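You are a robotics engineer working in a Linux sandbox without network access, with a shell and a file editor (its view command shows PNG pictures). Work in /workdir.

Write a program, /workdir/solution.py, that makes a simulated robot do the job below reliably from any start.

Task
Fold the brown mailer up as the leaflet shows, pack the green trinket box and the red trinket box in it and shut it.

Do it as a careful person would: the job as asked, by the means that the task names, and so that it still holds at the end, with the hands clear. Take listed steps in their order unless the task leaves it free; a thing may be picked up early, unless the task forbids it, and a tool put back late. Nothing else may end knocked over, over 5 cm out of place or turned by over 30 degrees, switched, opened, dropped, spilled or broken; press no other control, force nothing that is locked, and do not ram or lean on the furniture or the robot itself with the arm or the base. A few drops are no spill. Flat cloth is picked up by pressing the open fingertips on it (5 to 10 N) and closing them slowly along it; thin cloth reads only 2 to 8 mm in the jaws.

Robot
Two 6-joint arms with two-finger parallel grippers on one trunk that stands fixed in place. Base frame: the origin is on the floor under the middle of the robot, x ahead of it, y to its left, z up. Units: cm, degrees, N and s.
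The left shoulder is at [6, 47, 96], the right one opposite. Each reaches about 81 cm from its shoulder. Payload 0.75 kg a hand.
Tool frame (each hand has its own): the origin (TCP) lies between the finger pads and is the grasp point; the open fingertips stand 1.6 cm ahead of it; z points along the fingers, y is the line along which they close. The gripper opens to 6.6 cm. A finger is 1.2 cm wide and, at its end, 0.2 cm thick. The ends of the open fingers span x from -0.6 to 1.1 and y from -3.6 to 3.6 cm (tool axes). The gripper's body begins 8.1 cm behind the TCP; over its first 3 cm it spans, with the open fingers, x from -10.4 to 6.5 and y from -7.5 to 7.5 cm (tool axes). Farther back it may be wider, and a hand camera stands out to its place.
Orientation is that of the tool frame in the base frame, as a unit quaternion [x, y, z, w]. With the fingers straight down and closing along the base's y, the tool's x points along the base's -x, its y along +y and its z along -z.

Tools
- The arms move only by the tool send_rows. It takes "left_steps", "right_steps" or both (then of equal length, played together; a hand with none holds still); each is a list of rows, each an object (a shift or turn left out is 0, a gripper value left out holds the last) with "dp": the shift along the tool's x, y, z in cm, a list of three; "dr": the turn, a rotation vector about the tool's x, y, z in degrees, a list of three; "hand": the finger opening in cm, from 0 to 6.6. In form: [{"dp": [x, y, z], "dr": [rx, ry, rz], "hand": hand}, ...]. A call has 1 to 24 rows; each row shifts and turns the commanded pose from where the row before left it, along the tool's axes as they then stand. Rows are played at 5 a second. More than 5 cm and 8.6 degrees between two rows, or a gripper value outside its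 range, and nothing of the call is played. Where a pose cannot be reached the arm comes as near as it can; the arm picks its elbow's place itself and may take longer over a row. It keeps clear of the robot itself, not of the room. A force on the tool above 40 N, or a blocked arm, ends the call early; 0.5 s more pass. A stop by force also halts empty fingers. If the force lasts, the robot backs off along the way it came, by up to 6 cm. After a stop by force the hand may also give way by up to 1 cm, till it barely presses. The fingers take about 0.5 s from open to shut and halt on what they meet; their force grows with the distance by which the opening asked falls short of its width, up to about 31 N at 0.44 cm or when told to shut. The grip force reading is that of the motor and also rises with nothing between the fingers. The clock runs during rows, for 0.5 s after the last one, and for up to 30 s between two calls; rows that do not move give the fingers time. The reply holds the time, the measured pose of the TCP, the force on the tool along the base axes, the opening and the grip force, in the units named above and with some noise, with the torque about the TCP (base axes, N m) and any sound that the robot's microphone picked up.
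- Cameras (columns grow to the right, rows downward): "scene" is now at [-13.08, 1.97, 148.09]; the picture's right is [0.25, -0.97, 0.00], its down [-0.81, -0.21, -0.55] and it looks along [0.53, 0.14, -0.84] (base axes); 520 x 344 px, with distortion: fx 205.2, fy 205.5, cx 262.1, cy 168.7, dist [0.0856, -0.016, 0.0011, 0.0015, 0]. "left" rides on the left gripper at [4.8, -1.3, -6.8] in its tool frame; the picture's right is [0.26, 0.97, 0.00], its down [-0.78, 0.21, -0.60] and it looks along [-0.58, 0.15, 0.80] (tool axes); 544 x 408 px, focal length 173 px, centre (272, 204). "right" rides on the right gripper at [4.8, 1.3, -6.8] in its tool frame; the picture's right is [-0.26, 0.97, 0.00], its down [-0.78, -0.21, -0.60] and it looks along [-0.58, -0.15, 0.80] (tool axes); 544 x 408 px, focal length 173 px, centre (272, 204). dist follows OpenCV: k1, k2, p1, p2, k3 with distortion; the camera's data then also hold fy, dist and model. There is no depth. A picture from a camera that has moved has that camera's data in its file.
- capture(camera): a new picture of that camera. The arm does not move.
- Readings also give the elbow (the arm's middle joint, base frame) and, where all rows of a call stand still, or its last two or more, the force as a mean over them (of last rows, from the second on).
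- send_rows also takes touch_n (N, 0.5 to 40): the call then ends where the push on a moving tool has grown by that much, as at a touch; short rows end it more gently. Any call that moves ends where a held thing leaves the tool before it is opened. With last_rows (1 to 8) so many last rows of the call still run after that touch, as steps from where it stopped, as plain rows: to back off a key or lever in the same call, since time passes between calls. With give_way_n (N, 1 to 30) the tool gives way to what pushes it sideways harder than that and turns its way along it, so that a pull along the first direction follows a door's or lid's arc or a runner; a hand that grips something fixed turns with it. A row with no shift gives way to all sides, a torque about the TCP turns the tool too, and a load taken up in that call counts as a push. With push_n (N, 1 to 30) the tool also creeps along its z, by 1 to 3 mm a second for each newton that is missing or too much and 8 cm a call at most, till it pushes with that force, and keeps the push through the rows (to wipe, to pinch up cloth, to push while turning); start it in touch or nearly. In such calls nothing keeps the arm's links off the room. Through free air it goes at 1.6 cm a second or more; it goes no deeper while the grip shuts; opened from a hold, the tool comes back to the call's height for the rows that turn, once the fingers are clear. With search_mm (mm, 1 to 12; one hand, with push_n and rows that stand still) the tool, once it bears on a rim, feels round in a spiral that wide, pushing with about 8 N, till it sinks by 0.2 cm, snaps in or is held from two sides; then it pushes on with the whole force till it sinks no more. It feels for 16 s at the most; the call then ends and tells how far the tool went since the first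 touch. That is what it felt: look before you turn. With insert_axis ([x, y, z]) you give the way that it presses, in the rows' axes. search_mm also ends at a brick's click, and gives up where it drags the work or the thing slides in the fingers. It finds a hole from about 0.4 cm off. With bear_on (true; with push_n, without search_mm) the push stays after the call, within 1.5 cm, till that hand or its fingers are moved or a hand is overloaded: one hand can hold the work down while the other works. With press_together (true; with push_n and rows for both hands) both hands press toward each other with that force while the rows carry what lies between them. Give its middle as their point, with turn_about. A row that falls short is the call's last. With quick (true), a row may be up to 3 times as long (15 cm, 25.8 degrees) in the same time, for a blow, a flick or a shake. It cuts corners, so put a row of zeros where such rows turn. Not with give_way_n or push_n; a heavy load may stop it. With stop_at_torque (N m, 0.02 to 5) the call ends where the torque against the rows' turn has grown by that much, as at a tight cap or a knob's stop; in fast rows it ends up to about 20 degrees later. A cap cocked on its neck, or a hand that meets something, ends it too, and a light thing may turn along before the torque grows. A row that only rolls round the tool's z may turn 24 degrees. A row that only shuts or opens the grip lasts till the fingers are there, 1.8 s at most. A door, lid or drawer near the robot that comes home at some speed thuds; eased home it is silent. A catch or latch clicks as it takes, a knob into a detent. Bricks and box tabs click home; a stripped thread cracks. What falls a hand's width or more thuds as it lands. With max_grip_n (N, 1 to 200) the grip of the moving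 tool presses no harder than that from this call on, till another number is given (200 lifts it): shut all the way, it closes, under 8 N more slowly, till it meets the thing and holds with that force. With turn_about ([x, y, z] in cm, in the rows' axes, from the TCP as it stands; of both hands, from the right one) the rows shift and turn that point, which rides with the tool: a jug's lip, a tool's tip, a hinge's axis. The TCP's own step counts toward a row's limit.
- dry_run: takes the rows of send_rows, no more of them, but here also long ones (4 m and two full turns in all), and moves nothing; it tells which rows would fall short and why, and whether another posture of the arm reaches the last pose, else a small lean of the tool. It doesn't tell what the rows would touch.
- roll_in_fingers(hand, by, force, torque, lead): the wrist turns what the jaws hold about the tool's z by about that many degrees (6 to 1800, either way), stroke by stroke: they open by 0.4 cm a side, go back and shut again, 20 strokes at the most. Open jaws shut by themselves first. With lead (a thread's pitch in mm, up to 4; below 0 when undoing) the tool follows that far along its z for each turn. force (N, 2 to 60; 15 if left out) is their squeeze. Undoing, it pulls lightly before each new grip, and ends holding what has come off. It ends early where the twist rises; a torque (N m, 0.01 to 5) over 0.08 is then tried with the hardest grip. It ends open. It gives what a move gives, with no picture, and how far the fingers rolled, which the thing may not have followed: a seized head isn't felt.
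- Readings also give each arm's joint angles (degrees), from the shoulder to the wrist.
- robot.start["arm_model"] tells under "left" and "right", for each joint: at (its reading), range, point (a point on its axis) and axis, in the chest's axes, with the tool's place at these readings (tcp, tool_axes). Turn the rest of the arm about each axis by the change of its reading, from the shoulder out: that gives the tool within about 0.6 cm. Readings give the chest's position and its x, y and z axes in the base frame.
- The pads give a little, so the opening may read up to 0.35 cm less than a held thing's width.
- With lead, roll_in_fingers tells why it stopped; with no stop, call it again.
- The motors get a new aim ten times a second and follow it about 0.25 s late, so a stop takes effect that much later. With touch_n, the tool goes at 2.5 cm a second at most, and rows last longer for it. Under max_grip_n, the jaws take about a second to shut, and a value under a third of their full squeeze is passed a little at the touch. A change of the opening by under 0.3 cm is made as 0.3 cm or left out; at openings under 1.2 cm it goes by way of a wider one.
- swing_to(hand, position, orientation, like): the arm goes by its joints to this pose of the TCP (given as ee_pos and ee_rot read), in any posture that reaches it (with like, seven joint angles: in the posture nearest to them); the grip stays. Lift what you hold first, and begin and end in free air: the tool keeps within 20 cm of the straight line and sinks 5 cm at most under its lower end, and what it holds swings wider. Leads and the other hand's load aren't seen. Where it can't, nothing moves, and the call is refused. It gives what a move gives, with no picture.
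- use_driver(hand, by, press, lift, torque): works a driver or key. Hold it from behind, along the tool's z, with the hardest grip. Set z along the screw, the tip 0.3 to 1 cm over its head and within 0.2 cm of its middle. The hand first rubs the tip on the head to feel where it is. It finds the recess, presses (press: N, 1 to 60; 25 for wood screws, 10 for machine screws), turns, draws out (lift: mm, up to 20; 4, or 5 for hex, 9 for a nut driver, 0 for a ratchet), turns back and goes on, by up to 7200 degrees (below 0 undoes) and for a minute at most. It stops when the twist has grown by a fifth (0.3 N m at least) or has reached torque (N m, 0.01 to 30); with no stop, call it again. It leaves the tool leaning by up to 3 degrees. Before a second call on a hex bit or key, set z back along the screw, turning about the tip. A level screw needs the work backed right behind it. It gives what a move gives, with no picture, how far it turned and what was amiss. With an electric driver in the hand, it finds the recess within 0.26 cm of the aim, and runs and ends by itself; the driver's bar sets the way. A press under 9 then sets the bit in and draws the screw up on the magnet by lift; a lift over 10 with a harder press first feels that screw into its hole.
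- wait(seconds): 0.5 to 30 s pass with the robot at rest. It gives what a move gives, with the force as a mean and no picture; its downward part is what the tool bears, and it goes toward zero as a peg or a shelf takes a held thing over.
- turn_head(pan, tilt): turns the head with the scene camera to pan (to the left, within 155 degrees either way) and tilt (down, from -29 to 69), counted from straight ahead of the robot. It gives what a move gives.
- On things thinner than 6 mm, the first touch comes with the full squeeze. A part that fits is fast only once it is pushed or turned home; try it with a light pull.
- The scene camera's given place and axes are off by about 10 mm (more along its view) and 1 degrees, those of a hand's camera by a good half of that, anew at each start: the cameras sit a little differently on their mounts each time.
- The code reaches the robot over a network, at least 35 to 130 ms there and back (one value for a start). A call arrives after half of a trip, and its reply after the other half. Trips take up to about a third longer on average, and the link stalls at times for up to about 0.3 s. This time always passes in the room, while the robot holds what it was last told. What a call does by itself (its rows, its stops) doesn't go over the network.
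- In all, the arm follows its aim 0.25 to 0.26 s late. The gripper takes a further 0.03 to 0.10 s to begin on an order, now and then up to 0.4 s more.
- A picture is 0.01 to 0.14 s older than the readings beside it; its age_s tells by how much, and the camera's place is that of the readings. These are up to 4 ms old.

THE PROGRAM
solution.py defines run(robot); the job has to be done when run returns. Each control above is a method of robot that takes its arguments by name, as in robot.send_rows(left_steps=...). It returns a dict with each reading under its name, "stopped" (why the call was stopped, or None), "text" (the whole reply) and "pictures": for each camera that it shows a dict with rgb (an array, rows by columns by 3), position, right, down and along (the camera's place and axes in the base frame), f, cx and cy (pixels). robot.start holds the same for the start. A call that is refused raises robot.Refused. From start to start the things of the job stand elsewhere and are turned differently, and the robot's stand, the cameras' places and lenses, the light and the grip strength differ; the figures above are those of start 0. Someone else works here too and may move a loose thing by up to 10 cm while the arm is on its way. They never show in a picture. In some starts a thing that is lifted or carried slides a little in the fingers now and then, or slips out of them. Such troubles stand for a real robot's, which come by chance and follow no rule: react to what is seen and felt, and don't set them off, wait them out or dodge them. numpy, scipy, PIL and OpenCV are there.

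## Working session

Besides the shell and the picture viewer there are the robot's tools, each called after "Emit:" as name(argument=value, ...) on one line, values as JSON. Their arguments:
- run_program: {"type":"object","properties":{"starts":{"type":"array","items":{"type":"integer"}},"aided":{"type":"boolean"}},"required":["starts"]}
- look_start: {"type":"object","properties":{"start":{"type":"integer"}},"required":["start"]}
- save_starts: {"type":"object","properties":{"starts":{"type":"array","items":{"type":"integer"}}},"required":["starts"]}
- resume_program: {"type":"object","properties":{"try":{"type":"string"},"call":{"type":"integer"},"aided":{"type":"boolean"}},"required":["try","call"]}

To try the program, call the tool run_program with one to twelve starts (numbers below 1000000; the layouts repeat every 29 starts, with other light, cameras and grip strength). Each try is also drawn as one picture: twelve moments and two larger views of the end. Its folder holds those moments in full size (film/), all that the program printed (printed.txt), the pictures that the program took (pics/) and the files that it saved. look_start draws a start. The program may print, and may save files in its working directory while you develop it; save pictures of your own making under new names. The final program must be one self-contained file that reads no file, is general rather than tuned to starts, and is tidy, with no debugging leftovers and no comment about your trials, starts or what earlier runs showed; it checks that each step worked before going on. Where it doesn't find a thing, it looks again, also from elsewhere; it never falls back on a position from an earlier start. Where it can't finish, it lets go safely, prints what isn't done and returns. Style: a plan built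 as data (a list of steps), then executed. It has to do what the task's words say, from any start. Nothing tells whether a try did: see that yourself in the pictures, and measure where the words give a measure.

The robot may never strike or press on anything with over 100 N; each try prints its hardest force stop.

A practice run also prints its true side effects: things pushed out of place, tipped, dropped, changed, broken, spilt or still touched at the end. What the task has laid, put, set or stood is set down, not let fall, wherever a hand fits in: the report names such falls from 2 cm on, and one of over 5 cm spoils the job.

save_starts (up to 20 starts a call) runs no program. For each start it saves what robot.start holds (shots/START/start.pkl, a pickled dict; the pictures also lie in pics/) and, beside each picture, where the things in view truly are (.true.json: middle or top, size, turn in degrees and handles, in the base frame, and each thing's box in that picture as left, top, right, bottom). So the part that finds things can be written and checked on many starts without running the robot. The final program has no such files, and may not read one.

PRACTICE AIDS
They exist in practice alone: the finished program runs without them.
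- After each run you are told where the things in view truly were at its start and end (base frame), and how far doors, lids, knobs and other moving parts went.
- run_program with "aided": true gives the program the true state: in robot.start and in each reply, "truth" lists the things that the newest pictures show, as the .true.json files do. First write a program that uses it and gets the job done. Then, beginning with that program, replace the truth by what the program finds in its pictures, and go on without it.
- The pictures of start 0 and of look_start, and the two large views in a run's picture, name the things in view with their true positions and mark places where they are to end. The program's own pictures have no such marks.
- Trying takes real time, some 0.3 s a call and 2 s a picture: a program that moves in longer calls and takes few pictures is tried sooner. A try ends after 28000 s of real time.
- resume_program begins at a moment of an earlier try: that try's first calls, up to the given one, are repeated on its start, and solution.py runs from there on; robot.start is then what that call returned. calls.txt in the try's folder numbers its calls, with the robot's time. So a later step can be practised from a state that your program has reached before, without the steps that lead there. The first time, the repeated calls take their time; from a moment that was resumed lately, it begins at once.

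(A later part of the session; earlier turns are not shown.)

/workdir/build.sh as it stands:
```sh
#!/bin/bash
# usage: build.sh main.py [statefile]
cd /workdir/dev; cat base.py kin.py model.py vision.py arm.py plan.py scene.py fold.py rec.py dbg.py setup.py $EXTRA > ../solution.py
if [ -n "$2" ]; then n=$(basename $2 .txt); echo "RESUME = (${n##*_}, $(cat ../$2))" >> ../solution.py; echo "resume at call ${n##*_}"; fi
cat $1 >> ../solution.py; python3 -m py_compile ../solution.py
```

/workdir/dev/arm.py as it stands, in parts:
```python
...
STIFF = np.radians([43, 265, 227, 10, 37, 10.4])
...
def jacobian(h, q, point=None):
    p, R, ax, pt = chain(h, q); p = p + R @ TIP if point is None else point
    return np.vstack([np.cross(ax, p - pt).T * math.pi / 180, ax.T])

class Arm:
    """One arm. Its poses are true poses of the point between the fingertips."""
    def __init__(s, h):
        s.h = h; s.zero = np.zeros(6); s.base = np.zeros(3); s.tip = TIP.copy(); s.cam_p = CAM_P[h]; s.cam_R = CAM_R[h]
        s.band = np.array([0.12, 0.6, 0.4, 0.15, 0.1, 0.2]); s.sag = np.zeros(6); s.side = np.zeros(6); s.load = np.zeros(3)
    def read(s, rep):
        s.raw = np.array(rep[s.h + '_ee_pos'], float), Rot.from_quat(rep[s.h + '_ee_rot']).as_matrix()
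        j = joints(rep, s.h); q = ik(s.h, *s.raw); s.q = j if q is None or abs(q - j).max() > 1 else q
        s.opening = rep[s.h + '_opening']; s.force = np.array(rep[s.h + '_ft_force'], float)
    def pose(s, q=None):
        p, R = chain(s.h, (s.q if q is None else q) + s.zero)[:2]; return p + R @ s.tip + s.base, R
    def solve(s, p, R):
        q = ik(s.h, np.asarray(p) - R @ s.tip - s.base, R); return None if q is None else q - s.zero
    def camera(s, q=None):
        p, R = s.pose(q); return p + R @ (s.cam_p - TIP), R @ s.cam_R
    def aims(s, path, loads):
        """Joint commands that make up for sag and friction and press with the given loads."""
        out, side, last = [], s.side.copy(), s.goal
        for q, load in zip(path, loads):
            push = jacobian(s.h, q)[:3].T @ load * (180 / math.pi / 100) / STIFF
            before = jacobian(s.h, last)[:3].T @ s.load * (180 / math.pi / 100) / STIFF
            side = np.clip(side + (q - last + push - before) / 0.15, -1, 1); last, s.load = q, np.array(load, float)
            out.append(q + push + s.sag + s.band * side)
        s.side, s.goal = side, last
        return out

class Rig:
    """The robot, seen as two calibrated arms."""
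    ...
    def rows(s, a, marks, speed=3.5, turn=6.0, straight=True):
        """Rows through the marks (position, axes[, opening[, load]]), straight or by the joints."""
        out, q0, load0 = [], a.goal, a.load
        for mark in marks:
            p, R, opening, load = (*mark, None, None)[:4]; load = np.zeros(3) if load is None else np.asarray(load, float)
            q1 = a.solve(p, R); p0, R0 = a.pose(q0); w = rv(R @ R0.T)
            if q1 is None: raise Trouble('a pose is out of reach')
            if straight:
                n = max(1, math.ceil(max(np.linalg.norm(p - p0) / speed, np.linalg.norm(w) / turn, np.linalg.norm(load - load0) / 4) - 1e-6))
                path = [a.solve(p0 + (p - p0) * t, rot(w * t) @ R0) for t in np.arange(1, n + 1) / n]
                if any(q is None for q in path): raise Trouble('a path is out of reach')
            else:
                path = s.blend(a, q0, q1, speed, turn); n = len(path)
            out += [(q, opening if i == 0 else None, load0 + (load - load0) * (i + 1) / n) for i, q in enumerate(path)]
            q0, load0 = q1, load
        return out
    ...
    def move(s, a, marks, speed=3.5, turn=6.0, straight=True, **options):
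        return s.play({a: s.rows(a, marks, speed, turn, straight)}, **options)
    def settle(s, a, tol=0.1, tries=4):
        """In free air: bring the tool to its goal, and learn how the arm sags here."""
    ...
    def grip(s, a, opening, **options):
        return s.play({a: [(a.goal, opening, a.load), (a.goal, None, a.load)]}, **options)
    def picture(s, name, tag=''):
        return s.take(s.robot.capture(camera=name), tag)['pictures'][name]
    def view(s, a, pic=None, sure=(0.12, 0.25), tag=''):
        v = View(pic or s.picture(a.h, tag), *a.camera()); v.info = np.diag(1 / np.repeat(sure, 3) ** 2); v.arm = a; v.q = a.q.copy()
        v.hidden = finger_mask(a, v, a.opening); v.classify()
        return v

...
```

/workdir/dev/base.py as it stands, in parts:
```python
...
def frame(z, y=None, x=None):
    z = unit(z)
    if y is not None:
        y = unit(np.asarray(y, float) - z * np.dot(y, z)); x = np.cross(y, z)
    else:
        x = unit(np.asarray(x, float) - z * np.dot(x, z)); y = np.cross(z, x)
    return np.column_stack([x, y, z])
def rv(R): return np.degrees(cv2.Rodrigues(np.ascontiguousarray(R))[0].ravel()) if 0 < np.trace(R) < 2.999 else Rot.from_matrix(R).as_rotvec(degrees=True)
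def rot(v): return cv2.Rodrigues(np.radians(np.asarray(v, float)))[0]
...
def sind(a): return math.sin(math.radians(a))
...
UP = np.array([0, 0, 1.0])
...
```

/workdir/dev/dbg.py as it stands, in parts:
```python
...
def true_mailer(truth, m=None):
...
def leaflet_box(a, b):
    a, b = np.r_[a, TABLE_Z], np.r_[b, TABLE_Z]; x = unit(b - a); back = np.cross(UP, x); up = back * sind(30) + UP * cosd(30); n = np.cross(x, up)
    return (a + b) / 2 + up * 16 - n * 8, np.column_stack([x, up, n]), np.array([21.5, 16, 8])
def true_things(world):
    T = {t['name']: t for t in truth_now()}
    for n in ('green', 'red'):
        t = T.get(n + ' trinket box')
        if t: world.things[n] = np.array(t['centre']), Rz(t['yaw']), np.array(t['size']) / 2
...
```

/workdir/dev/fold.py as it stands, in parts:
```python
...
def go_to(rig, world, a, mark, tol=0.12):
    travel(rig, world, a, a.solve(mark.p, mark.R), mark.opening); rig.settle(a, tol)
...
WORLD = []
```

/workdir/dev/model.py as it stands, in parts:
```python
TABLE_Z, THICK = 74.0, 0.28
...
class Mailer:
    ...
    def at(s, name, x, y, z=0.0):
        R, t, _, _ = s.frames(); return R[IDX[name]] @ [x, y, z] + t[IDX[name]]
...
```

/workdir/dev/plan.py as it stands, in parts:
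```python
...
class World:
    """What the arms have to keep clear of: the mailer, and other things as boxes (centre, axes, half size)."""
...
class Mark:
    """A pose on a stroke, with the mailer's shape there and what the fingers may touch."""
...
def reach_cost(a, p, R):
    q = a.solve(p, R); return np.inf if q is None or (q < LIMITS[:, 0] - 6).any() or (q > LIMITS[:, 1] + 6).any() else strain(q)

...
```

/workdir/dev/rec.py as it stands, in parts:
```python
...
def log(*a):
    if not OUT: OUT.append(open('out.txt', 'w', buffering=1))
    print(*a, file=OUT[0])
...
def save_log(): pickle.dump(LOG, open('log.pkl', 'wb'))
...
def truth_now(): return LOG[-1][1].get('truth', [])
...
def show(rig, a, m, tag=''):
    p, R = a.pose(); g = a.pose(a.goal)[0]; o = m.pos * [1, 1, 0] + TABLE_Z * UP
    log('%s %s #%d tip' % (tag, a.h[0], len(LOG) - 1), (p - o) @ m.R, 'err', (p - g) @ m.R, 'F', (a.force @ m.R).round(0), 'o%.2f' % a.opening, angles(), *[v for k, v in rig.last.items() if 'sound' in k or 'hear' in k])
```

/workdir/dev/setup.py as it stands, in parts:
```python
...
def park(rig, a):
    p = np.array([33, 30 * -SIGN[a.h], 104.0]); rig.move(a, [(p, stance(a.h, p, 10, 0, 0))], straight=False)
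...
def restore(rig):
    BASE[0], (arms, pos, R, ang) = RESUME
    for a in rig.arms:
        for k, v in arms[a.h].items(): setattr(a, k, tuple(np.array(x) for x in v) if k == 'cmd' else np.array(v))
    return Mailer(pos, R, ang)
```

View /workdir/start0/pics/000_scene.png

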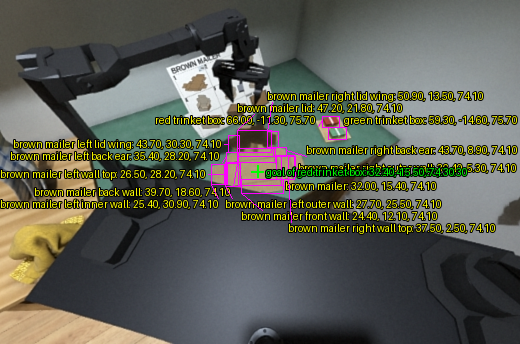

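```bash
cd /workdir/dev; python3 - <<'E'
import re
s=open('arm.py').read()
s=s.replace("""            push = jacobian(s.h, q)[:3].T @ load * (180 / math.pi / 100) / STIFF
            before = jacobian(s.h, last)[:3].T @ s.load * (180 / math.pi / 100) / STIFF
            side = np.clip(side + (q - last + push - before) / 0.15, -1, 1); last, s.load = q, np.array(load, float)
""","""            push, before = s.give(q, wrench(load)), s.give(last, wrench(s.load))
            side = np.clip(side + (q - last + push - before) / 0.15, -1, 1); last, s.load = q, wrench(load)
""")
s=s.replace("""    def aims(s, path, loads):""","""    def give(s, q, load):
        return jacobian(s.h, q).T @ (load * np.repeat([180 / math.pi, 1], 3)) / 100 / STIFF
    def aims(s, path, loads):""")
s=s.replace("""class Arm:""","""def wrench(force=None, at=(0, 0, 0), moment=0.0):
    \"\"\"Force and moment about the point between the fingertips, for a force that acts that far from it.\"\"\"
    force = np.zeros(3) if force is None else np.asarray(force, float)
    return force if len(force) == 6 else np.r_[force, np.cross(at, force) + moment]

class Arm:""")
s=s.replace("out, q0, load0 = [], a.goal, a.load","out, q0, load0 = [], a.goal, wrench(a.load)")
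s=s.replace("load = np.zeros(3) if load is None else np.asarray(load, float)\n            q1","load = wrench(load)\n            q1")
s=s.replace("np.linalg.norm(load - load0) / 4)","np.linalg.norm((load - load0)[:3]) / 4)")
open('arm.py','w').write(s)
s=open('rec.py').read()
s=s.replace("'o%.2f' % a.opening,","'o%.2f g%.0f' % (a.opening, rig.last[a.h + '_grip_force']), 'rot', (rv(R @ a.pose(a.goal)[1].T) @ m.R).round(1),")
open('rec.py','w').write(s)
E
cat > e9.py <<'E'
def nip_pose(f, d, R0, tilt, opening, force=0.0, moment=0.0):
    """Front fingertip at f, the hand tilted about it so that the rear finger rises."""
    e = np.cross(UP, d); R = rot(tilt * e) @ R0; sy = np.sign(R0[:, 1] @ d)
    P = np.array([[x, sy * (opening / 2 + y), 0.1] for x in (-0.5, 0.5) for y in (0, 0.2)]) @ R.T
    off = np.r_[P[::2].mean(0)[:2], P[:, 2].min()]
    return f - off, R, None, wrench(-force * UP, off, moment * e)
def run(robot):
    try:
        rig = Rig(robot); m = restore(rig); w = World(m); WORLD.append(w); rig.picture('scene'); true_things(w); w.things['leaflet'] = leaflet_box((36.9, 46.2), (75, 28.5))
        D = lambda x, y, z: m.R @ np.array([x, y, z], float)
        for x in rig.arms: park(rig, x)
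        a = rig.left; d = D(0, 1, 0); f = m.at('floor', -2.5, -5.65 + 0.4, THICK / 2); o = 6.3
        R0 = min((frame(-UP, y=s * d) for s in (1, -1)), key=lambda R: max(reach_cost(a, *nip_pose(f, d, R, t, o)[:2]) for t in (0, 20, 45)))
        P = lambda t, o, N=0, M=0, dz=0: nip_pose(f + dz * UP, d, R0, t, o, N, M)
        log(m, [a.solve(*P(t, o)[:2]) for t in (0, 45)])
        go_to(rig, w, a, Mark(*P(-7, o, dz=2.5)[:2], o, m)); rig.move(a, [P(-7, o, dz=1.0)], speed=0.8); rig.settle(a); show(rig, a, m, 'near')
        def low(tag):
            p, R = a.pose(); Q = p + np.array([[0, s * (a.opening / 2 + 0.1), 0.1] for s in (1, -1)]) @ R.T * np.sign(R0[:, 1] @ d) * [1, 1, 1]
            Q = np.array([p + R @ [0, s * np.sign(R0[:, 1] @ d) * (a.opening / 2), 0.1] for s in (1, -1)])
            show(rig, a, m, tag); log('    front', (Q[0] - m.pos) @ m.R + [0, 0, 0.14], 'rear', (Q[1] - m.pos) @ m.R + [0, 0, 0.14], 'M', np.array(rig.last[a.h + '_moment']) @ m.R)
        rear = 0.28 - o * sind(7)
        rig.move(a, [(*P(-7, o, dz=-rear)[:3], wrench(-8 * UP, -d * o / 2))], speed=0.3); low('rear')
        rig.move(a, [P(1, o, 8)], turn=3); low('front')
        rig.move(a, [P(-2, o, 16)], turn=3); low('both')
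        rig.move(a, [(*P(-2, 5.8, 16)[:2], 0, P(-2, 5.8, 16)[3])], max_grip_n=8); low('shut'); rig.grip(a, 0); low('shut')
        for t in (4, 12, 24, 36, 45):
            rig.move(a, [P(t, a.opening, 16, min(22, 1.5 * t))], turn=4); rig.picture('scene'); low('tilt %d' % t)
        rig.view(a)
        rig.move(a, [P(25, a.opening, 12, 0)], turn=4); rig.picture('scene'); low('back')
        rig.move(a, [(*P(25, 6.2, 8)[:2], 6.2, P(25, 6.2, 8)[3]), P(0, 6.2, 8)], turn=6); rig.picture('scene'); low('open')
        rig.move(a, [(*P(0, 5.6, 16)[:2], 0, P(0, 5.6, 16)[3])], max_grip_n=12); rig.grip(a, 0); low('shut')
        for t in (10, 20, 30, 40):
            rig.move(a, [P(t, a.opening, 16, min(22, 1.5 * t))], turn=4); rig.picture('scene'); low('tilt %d' % t)
        rig.view(a)
    finally:
        save_log()
E
cd ..; ./build.sh e9.py runs/007_start4/state_cal_35.txt
```

```text
resume at call 35
```

Emit:
resume_program(try="007_start4", call=35, aided=true)

```text
start 4: the program ran to its end; ended at 97 s after 43 calls; force stops 0; side effects: parcel is still touched; parcel front is still touched; picture: runs/013_start4/film.png
truly, at the start (base frame, cm): brown mailer middle [36.8, 13.6, 74.1], turned -76.0 degrees; green trinket box middle [57.3, -11.4, 75.7], turned 76.0 degrees; brown mailer inside top [37.2, 13.7, 74.3], turned -76.0 degrees; red trinket box middle [59.2, -4.3, 75.7], turned 76.0 degrees; brown mailer front wall middle [28.8, 11.6, 74.1], turned to 0.0 degrees (shut 90.0, open 0.0); brown mailer left front ear middle [26.4, 21.8, 74.1], turned to -0.0 degrees (shut 90.0, open 0.0); brown mailer left outer wall middle [34.2, 24.3, 74.1], turned to -0.0 degrees (shut 90.0, open 0.0); brown mailer left wall top middle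 [33.5, 27.2, 74.1], turned to 0.0 degrees (shut 90.0, open 0.0); brown mailer left inner wall middle [32.8, 30.0, 74.1], turned to 0.0 degrees (shut 90.0, open 0.0); brown mailer back wall middle [44.9, 15.6, 74.1], turned to -0.0 degrees (shut 90.0, open 0.0); brown mailer left back ear middle [42.3, 25.7, 74.1], turned to 0.0 degrees (shut 90.0, open 0.0); brown mailer right front ear middle [31.4, 1.5, 74.1], turned to -0.0 degrees (shut 90.0, open 0.0); brown mailer right outer wall middle [39.5, 2.9, 74.1], turned to -0.0 degrees (shut 90.0, open 0.0); brown mailer right wall top middle [40.2, 0.0, 74.1], turned to 0.0 degrees (shut 90.0, open 0.0); brown mailer right back ear middle [47.3, 5.4, 74.1], turned to 0.0 degrees (shut 90.0, open 0.0); brown mailer lid middle [52.8, 17.5, 74.1], turned to -0.0 degrees (shut 90.0, open 0.0)
truly, at the end (base frame, cm): brown mailer middle [36.1, 13.4, 74.2], turned -76.0 degrees; green trinket box middle [57.3, -11.4, 75.7], turned 76.0 degrees; brown mailer inside top [36.5, 13.5, 74.3], turned -76.0 degrees; red trinket box middle [59.2, -4.3, 75.7], turned 76.0 degrees; brown mailer front wall middle [28.1, 11.4, 74.1], turned to 0.2 degrees (shut 90.0, open 0.0); brown mailer left front ear middle [25.6, 21.6, 74.2], turned to 0.0 degrees (shut 90.0, open 0.0); brown mailer left outer wall middle [33.4, 24.1, 74.2], turned to 0.3 degrees (shut 90.0, open 0.0); brown mailer left wall top middle [32.7, 27.0, 74.2], turned to 0.1 degrees (shut 90.0, open 0.0); brown mailer right front ear middle [30.7, 1.3, 74.2], turned to 0.6 degrees (shut 90.0, open 0.0); brown mailer back wall middle [44.2, 15.4, 74.2], turned to -0.1 degrees (shut 90.0, open 0.0); brown mailer right outer wall middle [38.7, 2.7, 74.2], turned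 to 0.1 degrees (shut 90.0, open 0.0); brown mailer left back ear middle [41.5, 25.5, 74.2], turned to 0.2 degrees (shut 90.0, open 0.0); brown mailer left inner wall middle [32.0, 29.8, 74.2], turned to 0.0 degrees (shut 90.0, open 0.0); brown mailer right wall top middle [39.4, -0.2, 74.2], turned to -0.1 degrees (shut 90.0, open 0.0); brown mailer right back ear middle [46.5, 5.2, 74.2], turned to 0.3 degrees (shut 90.0, open 0.0); brown mailer right inner wall middle [40.1, -3.0, 74.2], turned to -0.1 degrees (shut 90.0, open 0.0)
truly, parts that move: brown mailer front wall turns from 90 (shut) to 0 (open) degrees: 0 at the start, 0 to 0.7 on the way, 0.2 at the end; brown mailer left front ear turns from 90 (shut) to 0 (open) degrees: -0 at the start, -0 to -0 on the way, 0 at the end; brown mailer left outer wall turns from 90 (shut) to 0 (open) degrees: -0 at the start, -0 to 1 on the way, 0.3 at the end; brown mailer left wall top turns from 90 (shut) to 0 (open) degrees: 0 at the start, 0 to 0.1 on the way, 0.1 at the end; brown mailer left inner wall turns from 90 (shut) to 0 (open) degrees: 0 at the start, 0 to 0 on the way, 0 at the end; brown mailer back wall turns from 90 (shut) to 0 (open) degrees: -0 at the start, -0.1 to -0 on the way, -0.1 at the end; brown mailer left back ear turns from 90 (shut) to 0 (open) degrees: 0 at the start, 0 to 0.2 on the way, 0.2 at the end; brown mailer right front ear turns from 90 (shut) to 0 (open) degrees: -0 at the start, -0 to 0.6 on the way, 0.6 at the end
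```

```bash
cd /workdir; cat runs/013_start4/out.txt
```

```text
 | [36.06 13.56 74.14] -75.3 [array([ 58.54,  30.63, 109.48,  -2.79,  37.44, -20.25]), array([ 39.51,  45.74,  88.32,  32.32,  76.76, -56.44])]
near l #12 tip [-2.49 -8.44  0.92] err [ 0.01 -0.05 -0.07] F [2. 0. 0.] o6.29 g0 rot [-0.2 -0.1 -0.2]  | [36.8, 13.6, 74.1] -76.0 t0
rear l #13 tip [-2.77 -8.47  0.35] err [-0.27 -0.09 -0.13] F [-2. -2. 12.] o6.32 g0 rot [-0.2  0.4 -0.2]  | [36.8, 13.6, 74.1] -76.0 t0
    front [-2.76 -5.33  0.63] rear [ -2.79 -11.6   -0.12] M [-0.48  0.04 -0.11]
front l #14 tip [-2.74 -8.53  0.37] err [-0.24 -0.14 -0.07] F [-5. -1.  9.] o6.29 g0 rot [-0.5  0.2  0.7]  | [36.8, 13.6, 74.1] -76.0 t0
    front [-2.78 -5.39  0.19] rear [ -2.7  -11.68   0.35] M [0.28 0.07 0.04]
both l #15 tip [-2.63 -8.55  0.24] err [-0.13 -0.14 -0.03] F [ 1.  2. 18.] o6.32 g1 rot [-1.4  0.1  2.1]  | [36.8, 13.6, 74.1] -76.0 t0
    front [-2.75 -5.39  0.17] rear [ -2.52 -11.7    0.11] M [ 0.55  0.25 -0.02]
shut l #16 tip [-2.68 -8.19  0.23] err [-0.18 -0.04 -0.05] F [-2.  1. 18.] o5.38 g6 rot [-1.2 -0.2  2. ]  | [36.7, 13.6, 74.2] -76.0 t0
    front [-2.78 -5.5   0.17] rear [ -2.59 -10.87   0.09] M [0.52 0.24 0.06]
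shut l #17 tip [-2.69 -8.19  0.23] err [-0.19 -0.03 -0.05] F [-1.  1. 18.] o5.38 g6 rot [-1.2 -0.2  2. ]  | [36.7, 13.6, 74.2] -76.0 t0
    front [-2.79 -5.5   0.17] rear [ -2.6  -10.87   0.09] M [0.54 0.21 0.06]
tilt 4 l #19 tip [-2.68 -7.66  0.45] err [-0.18  0.27 -0.14] F [-3.  1. 14.] o3.85 g0 rot [-1.1 -0.1  1.5]  | [36.5, 13.5, 74.2] -76.0 t0
    front [-2.73 -5.75  0.17] rear [-2.63 -9.59  0.52] M [ 0.22  0.13 -0.03]
tilt 12 l #21 tip [-2.71 -7.05  0.52] err [-0.21  0.06 -0.3 ] F [-2. -0. 10.] o2.03 g0 rot [-0.1  0.4  0.2]  | [36.2, 13.4, 74.2] -76.0 t0
    front [-2.72 -6.08  0.21] rear [-2.71 -8.06  0.64] M [ 0.12  0.04 -0.01]
tilt 24 l #23 tip [-2.84 -6.43  0.32] err [-0.34 -0.29 -0.55] F [-1. -3. 11.] o0.00 g20 rot [ 1.3  0.4 -2. ]  | [35.8, 13.4, 74.2] -76.0 t0
    front [-2.84 -6.47  0.23] rear [-2.84 -6.47  0.23] M [-0.09  0.03  0.05]
tilt 36 l #25 tip [-2.82 -6.35  0.32] err [-0.32 -1.16 -0.16] F [ -5. -12.  26.] o0.00 g20 rot [ 1.9  0.7 -4.6]  | [35.8, 13.4, 74.2] -76.0 t0
    front [-2.82 -6.4   0.24] rear [-2.82 -6.4   0.24] M [-0.24  0.15  0.08]
tilt 45 l #27 tip [-2.78 -6.3   0.31] err [-0.28 -1.12 -0.19] F [ -5. -13.  29.] o0.00 g20 rot [ 2.6  0.7 -5.3]  | [35.8, 13.4, 74.2] -76.0 t0
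    front [-2.79 -6.37  0.23] rear [-2.79 -6.37  0.23] M [-0.25  0.11  0.12]
back l #30 tip [-3.04 -5.21  0.33] err [-0.54 -0.   -0.13] F [ 1. -3. 11.] o0.00 g20 rot [ 0.9  0.6 -2.4] lo=1 | [36.8, 13.8, 74.2] -76.0 t0
    front [-3.04 -5.25  0.23] rear [-3.04 -5.25  0.23] M [-0.27  0.1  -0.01]
open l #32 tip [-2.74 -8.08  0.36] err [-0.24  0.27 -0.02] F [3. 3. 2.] o6.27 g1 rot [-1.  -0.   1.6]  | [37.2, 13.7, 74.2] -76.0 t0
    front [-2.83 -4.95  0.21] rear [ -2.66 -11.21   0.32] M [0.12 0.02 0.04]
shut l #34 tip [-2.79 -7.56  0.31] err [-0.29  0.49 -0.07] F [ 2.  5. 17.] o3.85 g3 rot [-0.9 -0.2  2. ]  | [36.7, 13.6, 74.2] -76.0 t0
    front [-2.85 -5.64  0.18] rear [-2.72 -9.49  0.24] M [ 0.33  0.14 -0.12]
tilt 10 l #36 tip [-2.83 -6.94  0.46] err [-0.33  0.19 -0.29] F [-3.  0. 11.] o1.87 g0 rot [-0.5  0.3  0.3]  | [36.3, 13.5, 74.2] -76.0 t0
    front [-2.84 -6.04  0.19] rear [-2.82 -7.88  0.53] M [ 0.13  0.11 -0.04]
tilt 20 l #38 tip [-2.9  -6.48  0.29] err [-0.4  -0.38 -0.47] F [-3. -5. 11.] o0.00 g26 rot [ 0.6  0.8 -2. ]  | [36.0, 13.5, 74.2] -76.0 t0
    front [-2.9  -6.51  0.2 ] rear [-2.9  -6.51  0.2 ] M [-0.13  0.    0.  ]
tilt 30 l #40 tip [-2.89 -6.35  0.26] err [-0.39 -1.15 -0.2 ] F [ -6. -11.  25.] o0.00 g26 rot [ 1.2  1.1 -3.9]  | [36.0, 13.4, 74.2] -76.0 t0
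    front [-2.89 -6.4   0.18] rear [-2.89 -6.4   0.18] M [-0.22  0.13  0.11]
tilt 40 l #42 tip [-2.84 -6.28  0.25] err [-0.34 -1.09 -0.23] F [ -6. -12.  27.] o0.00 g26 rot [ 2.3  0.7 -5.3]  | [36.1, 13.4, 74.2] -76.0 t0
    front [-2.84 -6.34  0.17] rear [-2.84 -6.34  0.17] M [-0.31 -0.21 -0.01]
```

```bash
cd /workdir/dev; python3 - <<'E'
s=open('e9.py').read()
i=s.index("        rear = 0.28"); j=s.index("    finally")
s=s[:i]+"""        Q = lambda t, o, N, dz=0: (*P(t, o, dz=dz)[:3], wrench(-N * UP))
        rig.move(a, [Q(-4, o, 0, 0.5)], speed=0.4); rig.move(a, [Q(-4, o, 16, -0.1)], speed=0.3); low('land')
        t0 = -4
        for k in range(5):
            M = rig.last['left_moment'] @ D(1, 0, 0)
            if M > 0.15: break
            t0 += 0.6; rig.move(a, [Q(t0, o, 16, -0.1)]); low('t %.1f' % t0)
        rig.move(a, [(*Q(t0, 5.6, 16, -0.1)[:2], 0, Q(t0, 5.6, 16)[3])], max_grip_n=10); low('shut')
        for t in (2, 4, 8, 14, 24, 36, 45):
            rig.move(a, [Q(t0 + t, a.opening, 16, -0.1)], turn=3); rig.picture('scene'); low('tilt %d' % t)
            if a.opening < 4: return
        rig.view(a)
"""+s[j:]
s=s.replace("P(-7, o, dz","P(-4, o, dz")
open('e10.py','w').write(s)
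E
cd ..; ./build.sh e10.py runs/007_start4/state_cal_35.txt
```

```text
resume at call 35
```

Emit:
resume_program(try="007_start4", call=35, aided=true)

```text
start 4: the program ran to its end; ended at 83 s after 25 calls; force stops 0; side effects: parcel front is still touched; picture: runs/014_start4/film.png
truly, at the start (base frame, cm): brown mailer middle [36.8, 13.6, 74.1], turned -76.0 degrees; green trinket box middle [57.3, -11.4, 75.7], turned 76.0 degrees; brown mailer inside top [37.2, 13.7, 74.3], turned -76.0 degrees; red trinket box middle [59.2, -4.3, 75.7], turned 76.0 degrees; brown mailer front wall middle [28.8, 11.6, 74.1], turned to 0.0 degrees (shut 90.0, open 0.0); brown mailer left front ear middle [26.4, 21.8, 74.1], turned to -0.0 degrees (shut 90.0, open 0.0); brown mailer left outer wall middle [34.2, 24.3, 74.1], turned to -0.0 degrees (shut 90.0, open 0.0); brown mailer left wall top middle [33.5, 27.2, 74.1], turned to 0.0 degrees (shut 90.0, open 0.0); brown mailer left inner wall middle [32.8, 30.0, 74.1], turned to 0.0 degrees (shut 90.0, open 0.0); brown mailer back wall middle [44.9, 15.6, 74.1], turned to -0.0 degrees (shut 90.0, open 0.0); brown mailer left back ear middle [42.3, 25.7, 74.1], turned to 0.0 degrees (shut 90.0, open 0.0); brown mailer right front ear middle [31.4, 1.5, 74.1], turned to -0.0 degrees (shut 90.0, open 0.0); brown mailer right outer wall middle [39.5, 2.9, 74.1], turned to -0.0 degrees (shut 90.0, open 0.0); brown mailer right wall top middle [40.2, 0.0, 74.1], turned to 0.0 degrees (shut 90.0, open 0.0); brown mailer right back ear middle [47.3, 5.4, 74.1], turned to 0.0 degrees (shut 90.0, open 0.0); brown mailer lid middle [52.8, 17.5, 74.1], turned to -0.0 degrees (shut 90.0, open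 0.0)
truly, at the end (base frame, cm): brown mailer middle [36.7, 13.5, 74.2], turned -76.0 degrees; green trinket box middle [57.3, -11.4, 75.7], turned 76.0 degrees; brown mailer inside top [37.0, 13.6, 74.3], turned -76.0 degrees; red trinket box middle [59.2, -4.3, 75.7], turned 76.0 degrees; brown mailer front wall middle [28.6, 11.6, 74.2], turned to 0.2 degrees (shut 90.0, open 0.0); brown mailer left front ear middle [26.3, 21.8, 74.2], turned to 0.0 degrees (shut 90.0, open 0.0); brown mailer left outer wall middle [34.1, 24.2, 74.2], turned to 0.1 degrees (shut 90.0, open 0.0); brown mailer right front ear middle [31.2, 1.4, 74.2], turned to 0.0 degrees (shut 90.0, open 0.0); brown mailer left wall top middle [33.4, 27.1, 74.2], turned to -0.0 degrees (shut 90.0, open 0.0); brown mailer right outer wall middle [39.2, 2.8, 74.2], turned to 0.0 degrees (shut 90.0, open 0.0); brown mailer back wall middle [44.7, 15.5, 74.2], turned to -0.0 degrees (shut 90.0, open 0.0); brown mailer left inner wall middle [32.7, 30.0, 74.2], turned to -0.0 degrees (shut 90.0, open 0.0); brown mailer left back ear middle [42.2, 25.6, 74.2], turned to 0.0 degrees (shut 90.0, open 0.0); brown mailer right wall top middle [39.9, -0.1, 74.2], turned to -0.0 degrees (shut 90.0, open 0.0); brown mailer right back ear middle [47.0, 5.3, 74.2], turned to -0.0 degrees (shut 90.0, open 0.0); brown mailer right inner wall middle [40.6, -2.9, 74.2], turned to -0.0 degrees (shut 90.0, open 0.0)
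truly, parts that move: brown mailer front wall turns from 90 (shut) to 0 (open) degrees: 0 at the start, 0 to 13.1 on the way, 0.2 at the end; brown mailer left front ear turns from 90 (shut) to 0 (open) degrees: -0 at the start, -0 to -0 on the way, 0 at the end; brown mailer left outer wall turns from 90 (shut) to 0 (open) degrees: -0 at the start, -0 to 0.1 on the way, 0.1 at the end; brown mailer left wall top turns from 90 (shut) to 0 (open) degrees: 0 at the start, 0 to 0 on the way, -0 at the end; brown mailer left inner wall turns from 90 (shut) to 0 (open) degrees: 0 at the start, 0 to 0 on the way, -0 at the end; brown mailer back wall turns from 90 (shut) to 0 (open) degrees: -0 at the start, -0 to -0 on the way, -0 at the end; brown mailer left back ear turns from 90 (shut) to 0 (open) degrees: 0 at the start, 0 to 0 on the way, 0 at the end; brown mailer right front ear turns from 90 (shut) to 0 (open) degrees: -0 at the start, -0 to -0 on the way, 0 at the end
```

```bash
cd /workdir; cat runs/014_start4/out.txt
```

```text
 | [36.06 13.56 74.14] -75.3 [array([ 58.54,  30.63, 109.48,  -2.79,  37.44, -20.25]), array([ 39.51,  45.74,  88.32,  32.32,  76.76, -56.44])]
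near l #11 tip [-2.56 -8.38  1.16] err [-0.06  0.02 -0.  ] F [ 1. -1.  2.] o6.29 g0 rot [-0.1  0.2  0.3]  | [36.8, 13.6, 74.1] -76.0 t0
land l #13 tip [-2.68 -8.56  0.13] err [-0.18 -0.16  0.07] F [-3.  0. 22.] o6.27 g0 rot [-0.9  0.2  0.9]  | [36.8, 13.6, 74.1] -76.0 t0
    front [-2.73 -5.42  0.2 ] rear [ -2.63 -11.68  -0.14] M [-0.68  0.05 -0.21]
t -3.4 l #14 tip [-2.69 -8.57  0.13] err [-0.19 -0.17  0.04] F [-4. -2. 20.] o6.32 g0 rot [-0.8  0.4  0.9]  | [36.8, 13.6, 74.1] -76.0 t0
    front [-2.74 -5.41  0.18] rear [ -2.64 -11.72  -0.11] M [0.67 0.14 0.21]
shut l #15 tip [-2.7  -8.07  0.13] err [-0.2  -0.02  0.01] F [-5. -1. 21.] o5.33 g8 rot [-0.6  0.7  0.9]  | [36.8, 13.6, 74.1] -76.0 t0
    front [-2.74 -5.4   0.16] rear [ -2.66 -10.73  -0.1 ] M [0.56 0.32 0.12]
tilt 2 l #17 tip [-2.7  -8.07  0.21] err [-0.2  -0.15 -0.01] F [-7. -2. 22.] o5.33 g8 rot [-0.3  0.7  0.9] F=2 | [36.8, 13.6, 74.1] -76.0 t0
    front [-2.74 -5.4   0.16] rear [ -2.66 -10.73   0.05] M [0.62 0.15 0.15]
tilt 4 l #19 tip [-2.7  -8.08  0.34] err [-0.2  -0.17  0.03] F [-6. -3. 20.] o5.33 g8 rot [-0.3  0.5  0.8] F=4 | [36.8, 13.6, 74.1] -76.0 t0
    front [-2.74 -5.42  0.2 ] rear [ -2.66 -10.75   0.28] M [0.6  0.16 0.34]
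tilt 8 l #21 tip [-2.7  -8.05  0.53] err [-0.2  -0.16  0.02] F [-7. -5. 21.] o5.30 g10 rot [-0.4  0.7  0.4] F=8 | [36.8, 13.6, 74.1] -76.0 t0
    front [-2.73 -5.42  0.2 ] rear [ -2.68 -10.7    0.66] M [0.61 0.13 0.56]
tilt 14 l #23 tip [-2.69 -8.01  0.78] err [-0.19 -0.17 -0.02] F [-7. -5. 21.] o5.28 g9 rot [ 0.2  0.6 -0.3] F=13 | [36.8, 13.6, 74.1] -76.0 t0
    front [-2.68 -5.43  0.2 ] rear [ -2.7  -10.62   1.16] M [0.65 0.19 0.58]
tilt 24 l #25 tip [-2.77 -6.97  0.78] err [-0.27  0.71 -0.49] F [-0. -2. 14.] o2.86 g0 rot [ 2.2  0.1 -2.2]  | [36.7, 13.5, 74.2] -76.0 t0
    front [-2.72 -5.65  0.24] rear [-2.82 -8.36  1.14] M [ 0.04  0.08 -0.06]
```

```bash
cd /workdir/dev; python3 - <<'E'
s=open('e10.py').read()
i=s.index("        rig.move(a, [(*Q(t0, 5.6"); j=s.index("    finally")
s=s[:i]+"""        N = 22
        rig.move(a, [(*Q(t0, 5.6, N, -0.1)[:2], 0, Q(t0, 5.6, N)[3])], max_grip_n=10); low('shut')
        rig.move(a, [Q(t0 + 2, a.opening, N, -0.1)], turn=3)
        for g in (13, 16):
            rig.grip(a, 0, max_grip_n=g); low('g %d' % g)
        for t in (12, 17, 24, 36, 45):
            rig.move(a, [Q(t0 + t, a.opening, N, -0.1)], turn=3); rig.picture('scene'); low('tilt %d' % t)
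            if a.opening < 4: return
        rig.view(a)
        for g in (20, 25, 30):
            rig.grip(a, 0, max_grip_n=g); rig.picture('scene'); low('g %d' % g)
"""+s[j:]
open('e10.py','w').write(s)
E
cd ..; ./build.sh e10.py runs/007_start4/state_cal_35.txt
```

```text
resume at call 35
```

Emit:
resume_program(try="007_start4", call=35, aided=true)

```text
start 4: the program ran to its end; ended at 84 s after 24 calls; force stops 0; side effects: parcel is still touched; picture: runs/015_start4/film.png
truly, at the start (base frame, cm): brown mailer middle [36.8, 13.6, 74.1], turned -76.0 degrees; green trinket box middle [57.3, -11.4, 75.7], turned 76.0 degrees; brown mailer inside top [37.2, 13.7, 74.3], turned -76.0 degrees; red trinket box middle [59.2, -4.3, 75.7], turned 76.0 degrees; brown mailer front wall middle [28.8, 11.6, 74.1], turned to 0.0 degrees (shut 90.0, open 0.0); brown mailer left front ear middle [26.4, 21.8, 74.1], turned to -0.0 degrees (shut 90.0, open 0.0); brown mailer left outer wall middle [34.2, 24.3, 74.1], turned to -0.0 degrees (shut 90.0, open 0.0); brown mailer left wall top middle [33.5, 27.2, 74.1], turned to 0.0 degrees (shut 90.0, open 0.0); brown mailer left inner wall middle [32.8, 30.0, 74.1], turned to 0.0 degrees (shut 90.0, open 0.0); brown mailer back wall middle [44.9, 15.6, 74.1], turned to -0.0 degrees (shut 90.0, open 0.0); brown mailer left back ear middle [42.3, 25.7, 74.1], turned to 0.0 degrees (shut 90.0, open 0.0); brown mailer right front ear middle [31.4, 1.5, 74.1], turned to -0.0 degrees (shut 90.0, open 0.0); brown mailer right outer wall middle [39.5, 2.9, 74.1], turned to -0.0 degrees (shut 90.0, open 0.0); brown mailer right wall top middle [40.2, 0.0, 74.1], turned to 0.0 degrees (shut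 90.0, open 0.0); brown mailer right back ear middle [47.3, 5.4, 74.1], turned to 0.0 degrees (shut 90.0, open 0.0); brown mailer lid middle [52.8, 17.5, 74.1], turned to -0.0 degrees (shut 90.0, open 0.0)
truly, at the end (base frame, cm): brown mailer middle [35.9, 13.5, 74.2], turned -77.0 degrees; green trinket box middle [57.3, -11.4, 75.7], turned 76.0 degrees; brown mailer inside top [36.3, 13.6, 74.3], turned -77.0 degrees; red trinket box middle [59.2, -4.3, 75.7], turned 76.0 degrees; brown mailer front wall middle [27.9, 11.6, 74.2], turned to 0.2 degrees (shut 90.0, open 0.0); brown mailer left front ear middle [25.6, 21.8, 74.2], turned to 0.0 degrees (shut 90.0, open 0.0); brown mailer left outer wall middle [33.4, 24.2, 74.2], turned to 0.1 degrees (shut 90.0, open 0.0); brown mailer left wall top middle [32.7, 27.1, 74.2], turned to -0.0 degrees (shut 90.0, open 0.0); brown mailer right front ear middle [30.4, 1.5, 74.2], turned to 0.1 degrees (shut 90.0, open 0.0); brown mailer back wall middle [44.0, 15.4, 74.2], turned to -0.1 degrees (shut 90.0, open 0.0); brown mailer right outer wall middle [38.4, 2.8, 74.2], turned to 0.1 degrees (shut 90.0, open 0.0); brown mailer left inner wall middle [32.1, 30.0, 74.2], turned to -0.0 degrees (shut 90.0, open 0.0); brown mailer left back ear middle [41.5, 25.6, 74.2], turned to 0.0 degrees (shut 90.0, open 0.0); brown mailer right wall top middle [39.1, -0.1, 74.2], turned to -0.0 degrees (shut 90.0, open 0.0); brown mailer right back ear middle [46.3, 5.2, 74.2], turned to 0.0 degrees (shut 90.0, open 0.0); brown mailer right inner wall middle [39.8, -3.0, 74.2], turned to -0.0 degrees (shut 90.0, open 0.0)
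truly, parts that move: brown mailer front wall turns from 90 (shut) to 0 (open) degrees: 0 at the start, 0 to 11.1 on the way, 0.2 at the end; brown mailer left front ear turns from 90 (shut) to 0 (open) degrees: -0 at the start, -0 to -0 on the way, 0 at the end; brown mailer left outer wall turns from 90 (shut) to 0 (open) degrees: -0 at the start, -0 to 0.2 on the way, 0.1 at the end; brown mailer left wall top turns from 90 (shut) to 0 (open) degrees: 0 at the start, 0 to 0 on the way, -0 at the end; brown mailer left inner wall turns from 90 (shut) to 0 (open) degrees: 0 at the start, 0 to 0 on the way, -0 at the end; brown mailer back wall turns from 90 (shut) to 0 (open) degrees: -0 at the start, -0.1 to -0 on the way, -0.1 at the end; brown mailer left back ear turns from 90 (shut) to 0 (open) degrees: 0 at the start, 0 to 0 on the way, 0 at the end; brown mailer right front ear turns from 90 (shut) to 0 (open) degrees: -0 at the start, -0 to 0.1 on the way, 0.1 at the end
```

```bash
cd /workdir; tail -n +7 runs/015_start4/out.txt
```

```text
t -2.8 l #14 tip [-2.8  -8.47  0.14] err [-0.3  -0.07  0.01] F [-7. -4. 23.] o6.29 g0 rot [-0.4  0.6  1. ]  | [36.8, 13.6, 74.1] -76.0 t0
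    front [-2.85 -5.32  0.17] rear [ -2.75 -11.61  -0.09] M [0.76 0.18 0.24]
shut l #15 tip [-2.81 -8.05  0.16] err [-0.31  0.    0.02] F [-6. -1. 30.] o5.41 g10 rot [-0.8  0.6  1. ]  | [36.8, 13.6, 74.2] -76.0 t0
    front [-2.85 -5.34  0.16] rear [ -2.77 -10.75  -0.03] M [0.9  0.31 0.22]
g 13 l #17 tip [-2.79 -8.04  0.26] err [-0.29 -0.09  0.01] F [-7. -3. 25.] o5.38 g13 rot [-0.8  0.5  0.9] F=2 | [36.8, 13.6, 74.2] -76.0 t0
    front [-2.83 -5.35  0.16] rear [ -2.75 -10.73   0.15] M [0.6  0.1  0.19]
g 16 l #18 tip [-2.79 -8.05  0.26] err [-0.29 -0.09  0.02] F [-6. -3. 25.] o5.38 g16 rot [-0.7  0.8  0.9] F=2 | [36.8, 13.6, 74.2] -76.0 t0
    front [-2.83 -5.36  0.16] rear [ -2.75 -10.74   0.16] M [0.62 0.13 0.2 ]
tilt 12 l #20 tip [-2.85 -8.    0.69] err [-0.35 -0.11 -0.05] F [-6. -6. 26.] o5.33 g15 rot [ 0.6  0.9 -0.6] F=11 | [36.8, 13.6, 74.1] -76.0 t0
    front [-2.84 -5.38  0.19] rear [ -2.87 -10.65   0.99] M [0.71 0.1  0.59]
tilt 17 l #22 tip [-2.9 -7.7  0.8] err [-0.4   0.11 -0.18] F [-6. -5. 24.] o4.73 g0 rot [ 1.5  0.7 -2.4]  | [36.8, 13.5, 74.1] -76.0 t0
    front [-2.81 -5.42  0.19] rear [ -2.99 -10.03   1.22] M [0.44 0.1  0.2 ]
tilt 24 l #24 tip [-2.95 -6.27  0.4 ] err [-0.45  1.15 -0.8 ] F [ 2.  0. 15.] o0.55 g0 rot [ 3.3  0.4 -3. ]  | [35.9, 13.5, 74.2] -77.0 t0
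    front [-2.93 -6.04  0.22] rear [-2.96 -6.56  0.39] M [0.01 0.02 0.03]
```

```bash
cd /workdir/dev; python3 - <<'E'
s=open('e10.py').read()
i=s.index("        N = 22"); j=s.index("    finally")
s=s[:i]+"""        N = 18; t0 -= 0.5
        rig.move(a, [(*Q(t0, 5.6, N, -0.1)[:2], 0, Q(t0, 5.6, N)[3])], max_grip_n=20); low('shut')
        for t in (6, 10, 12, 14, 15, 16, 17, 18, 19, 20, 22, 24, 28, 36, 45):
            rig.move(a, [Q(t0 + t, a.opening, N, -0.1)], turn=3); rig.picture('scene')
            p, R = a.pose(); X = (np.array([p + R @ [0, s * np.sign(R0[:, 1] @ d) * (a.opening / 2), 0.1] for s in (1, -1)]) - m.pos) @ m.R + [0, 0, 0.25]
            F = true_mailer(truth_now())['F']
            log(t, 'F', F, 'tilt %.1f' % np.degrees(np.arcsin(-R[:, 2] @ d)), X[0], X[1], 'over %.2f' % (X[1][2] - 5.32 * sind(F)), a.opening, rig.last['left_grip_force'], (a.force @ m.R).round(0), np.array(rig.last[a.h + '_moment']) @ m.R, rig.last['clock'])
            if a.opening < 4.7: return
"""+s[j:]
open('e10.py','w').write(s)
E
cd ..; ./build.sh e10.py runs/007_start4/state_cal_35.txt
```

```text
resume at call 35
```

Emit:
resume_program(try="007_start4", call=35, aided=true)

```text
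start 4: the program ran to its end; ended at 93 s after 47 calls; force stops 0; side effects: parcel is still touched; parcel front is still touched; picture: runs/016_start4/film.png
truly, at the start (base frame, cm): brown mailer middle [36.8, 13.6, 74.1], turned -76.0 degrees; green trinket box middle [57.3, -11.4, 75.7], turned 76.0 degrees; brown mailer inside top [37.2, 13.7, 74.3], turned -76.0 degrees; red trinket box middle [59.2, -4.3, 75.7], turned 76.0 degrees; brown mailer front wall middle [28.8, 11.6, 74.1], turned to 0.0 degrees (shut 90.0, open 0.0); brown mailer left front ear middle [26.4, 21.8, 74.1], turned to -0.0 degrees (shut 90.0, open 0.0); brown mailer left outer wall middle [34.2, 24.3, 74.1], turned to -0.0 degrees (shut 90.0, open 0.0); brown mailer left wall top middle [33.5, 27.2, 74.1], turned to 0.0 degrees (shut 90.0, open 0.0); brown mailer left inner wall middle [32.8, 30.0, 74.1], turned to 0.0 degrees (shut 90.0, open 0.0); brown mailer back wall middle [44.9, 15.6, 74.1], turned to -0.0 degrees (shut 90.0, open 0.0); brown mailer left back ear middle [42.3, 25.7, 74.1], turned to 0.0 degrees (shut 90.0, open 0.0); brown mailer right front ear middle [31.4, 1.5, 74.1], turned to -0.0 degrees (shut 90.0, open 0.0); brown mailer right outer wall middle [39.5, 2.9, 74.1], turned to -0.0 degrees (shut 90.0, open 0.0); brown mailer right wall top middle [40.2, 0.0, 74.1], turned to 0.0 degrees (shut 90.0, open 0.0); brown mailer right back ear middle [47.3, 5.4, 74.1], turned to 0.0 degrees (shut 90.0, open 0.0); brown mailer lid middle [52.8, 17.5, 74.1], turned to -0.0 degrees (shut 90.0, open 0.0)
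truly, at the end (base frame, cm): brown mailer middle [37.2, 13.3, 74.1], turned -79.0 degrees; green trinket box middle [57.3, -11.4, 75.7], turned 76.0 degrees; brown mailer inside top [37.6, 13.3, 74.3], turned -79.0 degrees; red trinket box middle [59.2, -4.3, 75.7], turned 76.0 degrees; brown mailer front wall middle [29.7, 11.8, 75.8], turned to 39.0 degrees (shut 90.0, open 0.0); brown mailer left front ear middle [27.8, 22.1, 75.7], turned to 0.1 degrees (shut 90.0, open 0.0); brown mailer left outer wall middle [35.2, 24.1, 74.2], turned to 0.5 degrees (shut 90.0, open 0.0); brown mailer right front ear middle [31.7, 1.6, 75.7], turned to 0.0 degrees (shut 90.0, open 0.0); brown mailer left wall top middle [34.6, 27.0, 74.2], turned to -0.0 degrees (shut 90.0, open 0.0); brown mailer right outer wall middle [39.3, 2.5, 74.2], turned to 0.0 degrees (shut 90.0, open 0.0); brown mailer back wall middle [45.4, 14.8, 74.2], turned to -0.0 degrees (shut 90.0, open 0.0); brown mailer left inner wall middle [34.0, 29.9, 74.2], turned to -0.0 degrees (shut 90.0, open 0.0); brown mailer left back ear middle [43.3, 25.1, 74.2], turned to 0.0 degrees (shut 90.0, open 0.0); brown mailer right wall top middle [39.8, -0.5, 74.2], turned to -0.0 degrees (shut 90.0, open 0.0); brown mailer right back ear middle [47.2, 4.5, 74.2], turned to 0.0 degrees (shut 90.0, open 0.0); brown mailer right inner wall middle [40.4, -3.3, 74.2], turned to -0.0 degrees (shut 90.0, open 0.0)
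truly, parts that move: brown mailer front wall turns from 90 (shut) to 0 (open) degrees: 0 at the start, 0 to 39 on the way, 39 at the end; brown mailer left front ear turns from 90 (shut) to 0 (open) degrees: -0 at the start, -0 to 0.1 on the way, 0.1 at the end; brown mailer left outer wall turns from 90 (shut) to 0 (open) degrees: -0 at the start, -0 to 0.5 on the way, 0.5 at the end; brown mailer left wall top turns from 90 (shut) to 0 (open) degrees: 0 at the start, 0 to 0 on the way, -0 at the end; brown mailer left inner wall turns from 90 (shut) to 0 (open) degrees: 0 at the start, 0 to 0 on the way, -0 at the end; brown mailer back wall turns from 90 (shut) to 0 (open) degrees: -0 at the start, -0.1 to -0 on the way, -0 at the end; brown mailer left back ear turns from 90 (shut) to 0 (open) degrees: 0 at the start, 0 to 0 on the way, 0 at the end; brown mailer right front ear turns from 90 (shut) to 0 (open) degrees: -0 at the start, -0 to -0 on the way, 0 at the end
```

```bash
cd /workdir; tail -n +7 runs/016_start4/out.txt
```

```text
t -2.8 l #16 tip [-2.74 -8.56  0.12] err [-0.24 -0.16 -0.01] F [-6. -1. 20.] o6.32 g0 rot [-0.4  0.6  0.8]  | [36.8, 13.6, 74.2] -76.0 t0
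    front [-2.79 -5.4   0.15] rear [ -2.7  -11.71  -0.12] M [0.71 0.14 0.14]
shut l #17 tip [-2.69 -8.27  0.11] err [-0.19 -0.22 -0.01] F [-4. -2. 21.] o5.10 g17 rot [-0.6  0.4  0.7]  | [36.8, 13.5, 74.2] -76.0 t0
    front [-2.73 -5.72  0.13] rear [ -2.66 -10.82  -0.11] M [ 0.09  0.1  -0.14]
6 F 5.7 tilt 2.9 [-2.73 -5.71  0.25] [ -2.69 -10.78   0.51] over -0.02 5.07 19.2 [-7. -5. 24.] [0.7  0.33 0.45] 80.1
10 F 9.4 tilt 6.8 [-2.7  -5.71  0.26] [ -2.67 -10.75   0.86] over -0.01 5.07 19.5 [-6. -5. 21.] [0.6  0.23 0.61] 81.2
12 F 11.1 tilt 8.6 [-2.71 -5.7   0.26] [ -2.73 -10.71   1.02] over -0.01 5.07 19.8 [-7. -7. 23.] [0.62 0.28 0.6 ] 82.0
14 F 12.7 tilt 10.2 [-2.69 -5.67  0.28] [ -2.72 -10.66   1.18] over 0.01 5.07 19.2 [-6. -7. 24.] [0.61 0.21 0.65] 82.8
15 F 13.5 tilt 10.9 [-2.67 -5.66  0.3 ] [ -2.72 -10.64   1.26] over 0.02 5.07 18.6 [-5. -6. 21.] [0.65 0.14 0.64] 83.6
16 F 14.3 tilt 11.7 [-2.67 -5.62  0.29] [ -2.75 -10.59   1.32] over 0.01 5.07 18.8 [-4. -6. 21.] [0.66 0.18 0.66] 84.4
17 F 14.9 tilt 12.5 [-2.66 -5.62  0.3 ] [ -2.74 -10.57   1.39] over 0.03 5.07 18.5 [-5. -6. 21.] [0.62 0.23 0.52] 85.2
18 F 16.0 tilt 13.6 [-2.65 -5.58  0.31] [ -2.77 -10.5    1.51] over 0.04 5.07 18.4 [-5. -5. 20.] [0.6  0.19 0.47] 86.1
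19 F 16.9 tilt 14.5 [-2.65 -5.56  0.32] [ -2.76 -10.47   1.59] over 0.04 5.07 18.7 [-6. -7. 22.] [0.55 0.22 0.56] 86.9
20 F 17.7 tilt 15.2 [-2.63 -5.56  0.3 ] [ -2.76 -10.45   1.63] over 0.02 5.07 18.4 [-6. -7. 23.] [0.63 0.28 0.62] 87.7
22 F 19.2 tilt 16.9 [-2.64 -5.51  0.33] [ -2.8  -10.32   1.8 ] over 0.05 5.04 18.4 [-5. -7. 22.] [0.59 0.13 0.6 ] 88.6
24 F 20.9 tilt 18.5 [-2.64 -5.43  0.33] [ -2.83 -10.21   1.93] over 0.04 5.04 19.1 [-5. -8. 22.] [0.54 0.15 0.55] 89.4
28 F 24.3 tilt 21.9 [-2.62 -5.33  0.33] [ -2.85 -10.     2.22] over 0.03 5.04 18.3 [-6. -8. 25.] [0.58 0.15 0.54] 90.4
36 F 31.2 tilt 28.6 [-2.58 -5.22  0.37] [-2.85 -9.63  2.8 ] over 0.04 5.04 18.1 [ -3. -10.  26.] [0.47 0.29 0.52] 91.7
45 F 39.0 tilt 36.6 [-2.55 -5.16  0.37] [-2.83 -9.17  3.38] over 0.03 5.02 17.7 [ -3. -10.  31.] [0.4  0.26 0.54] 92.9
```

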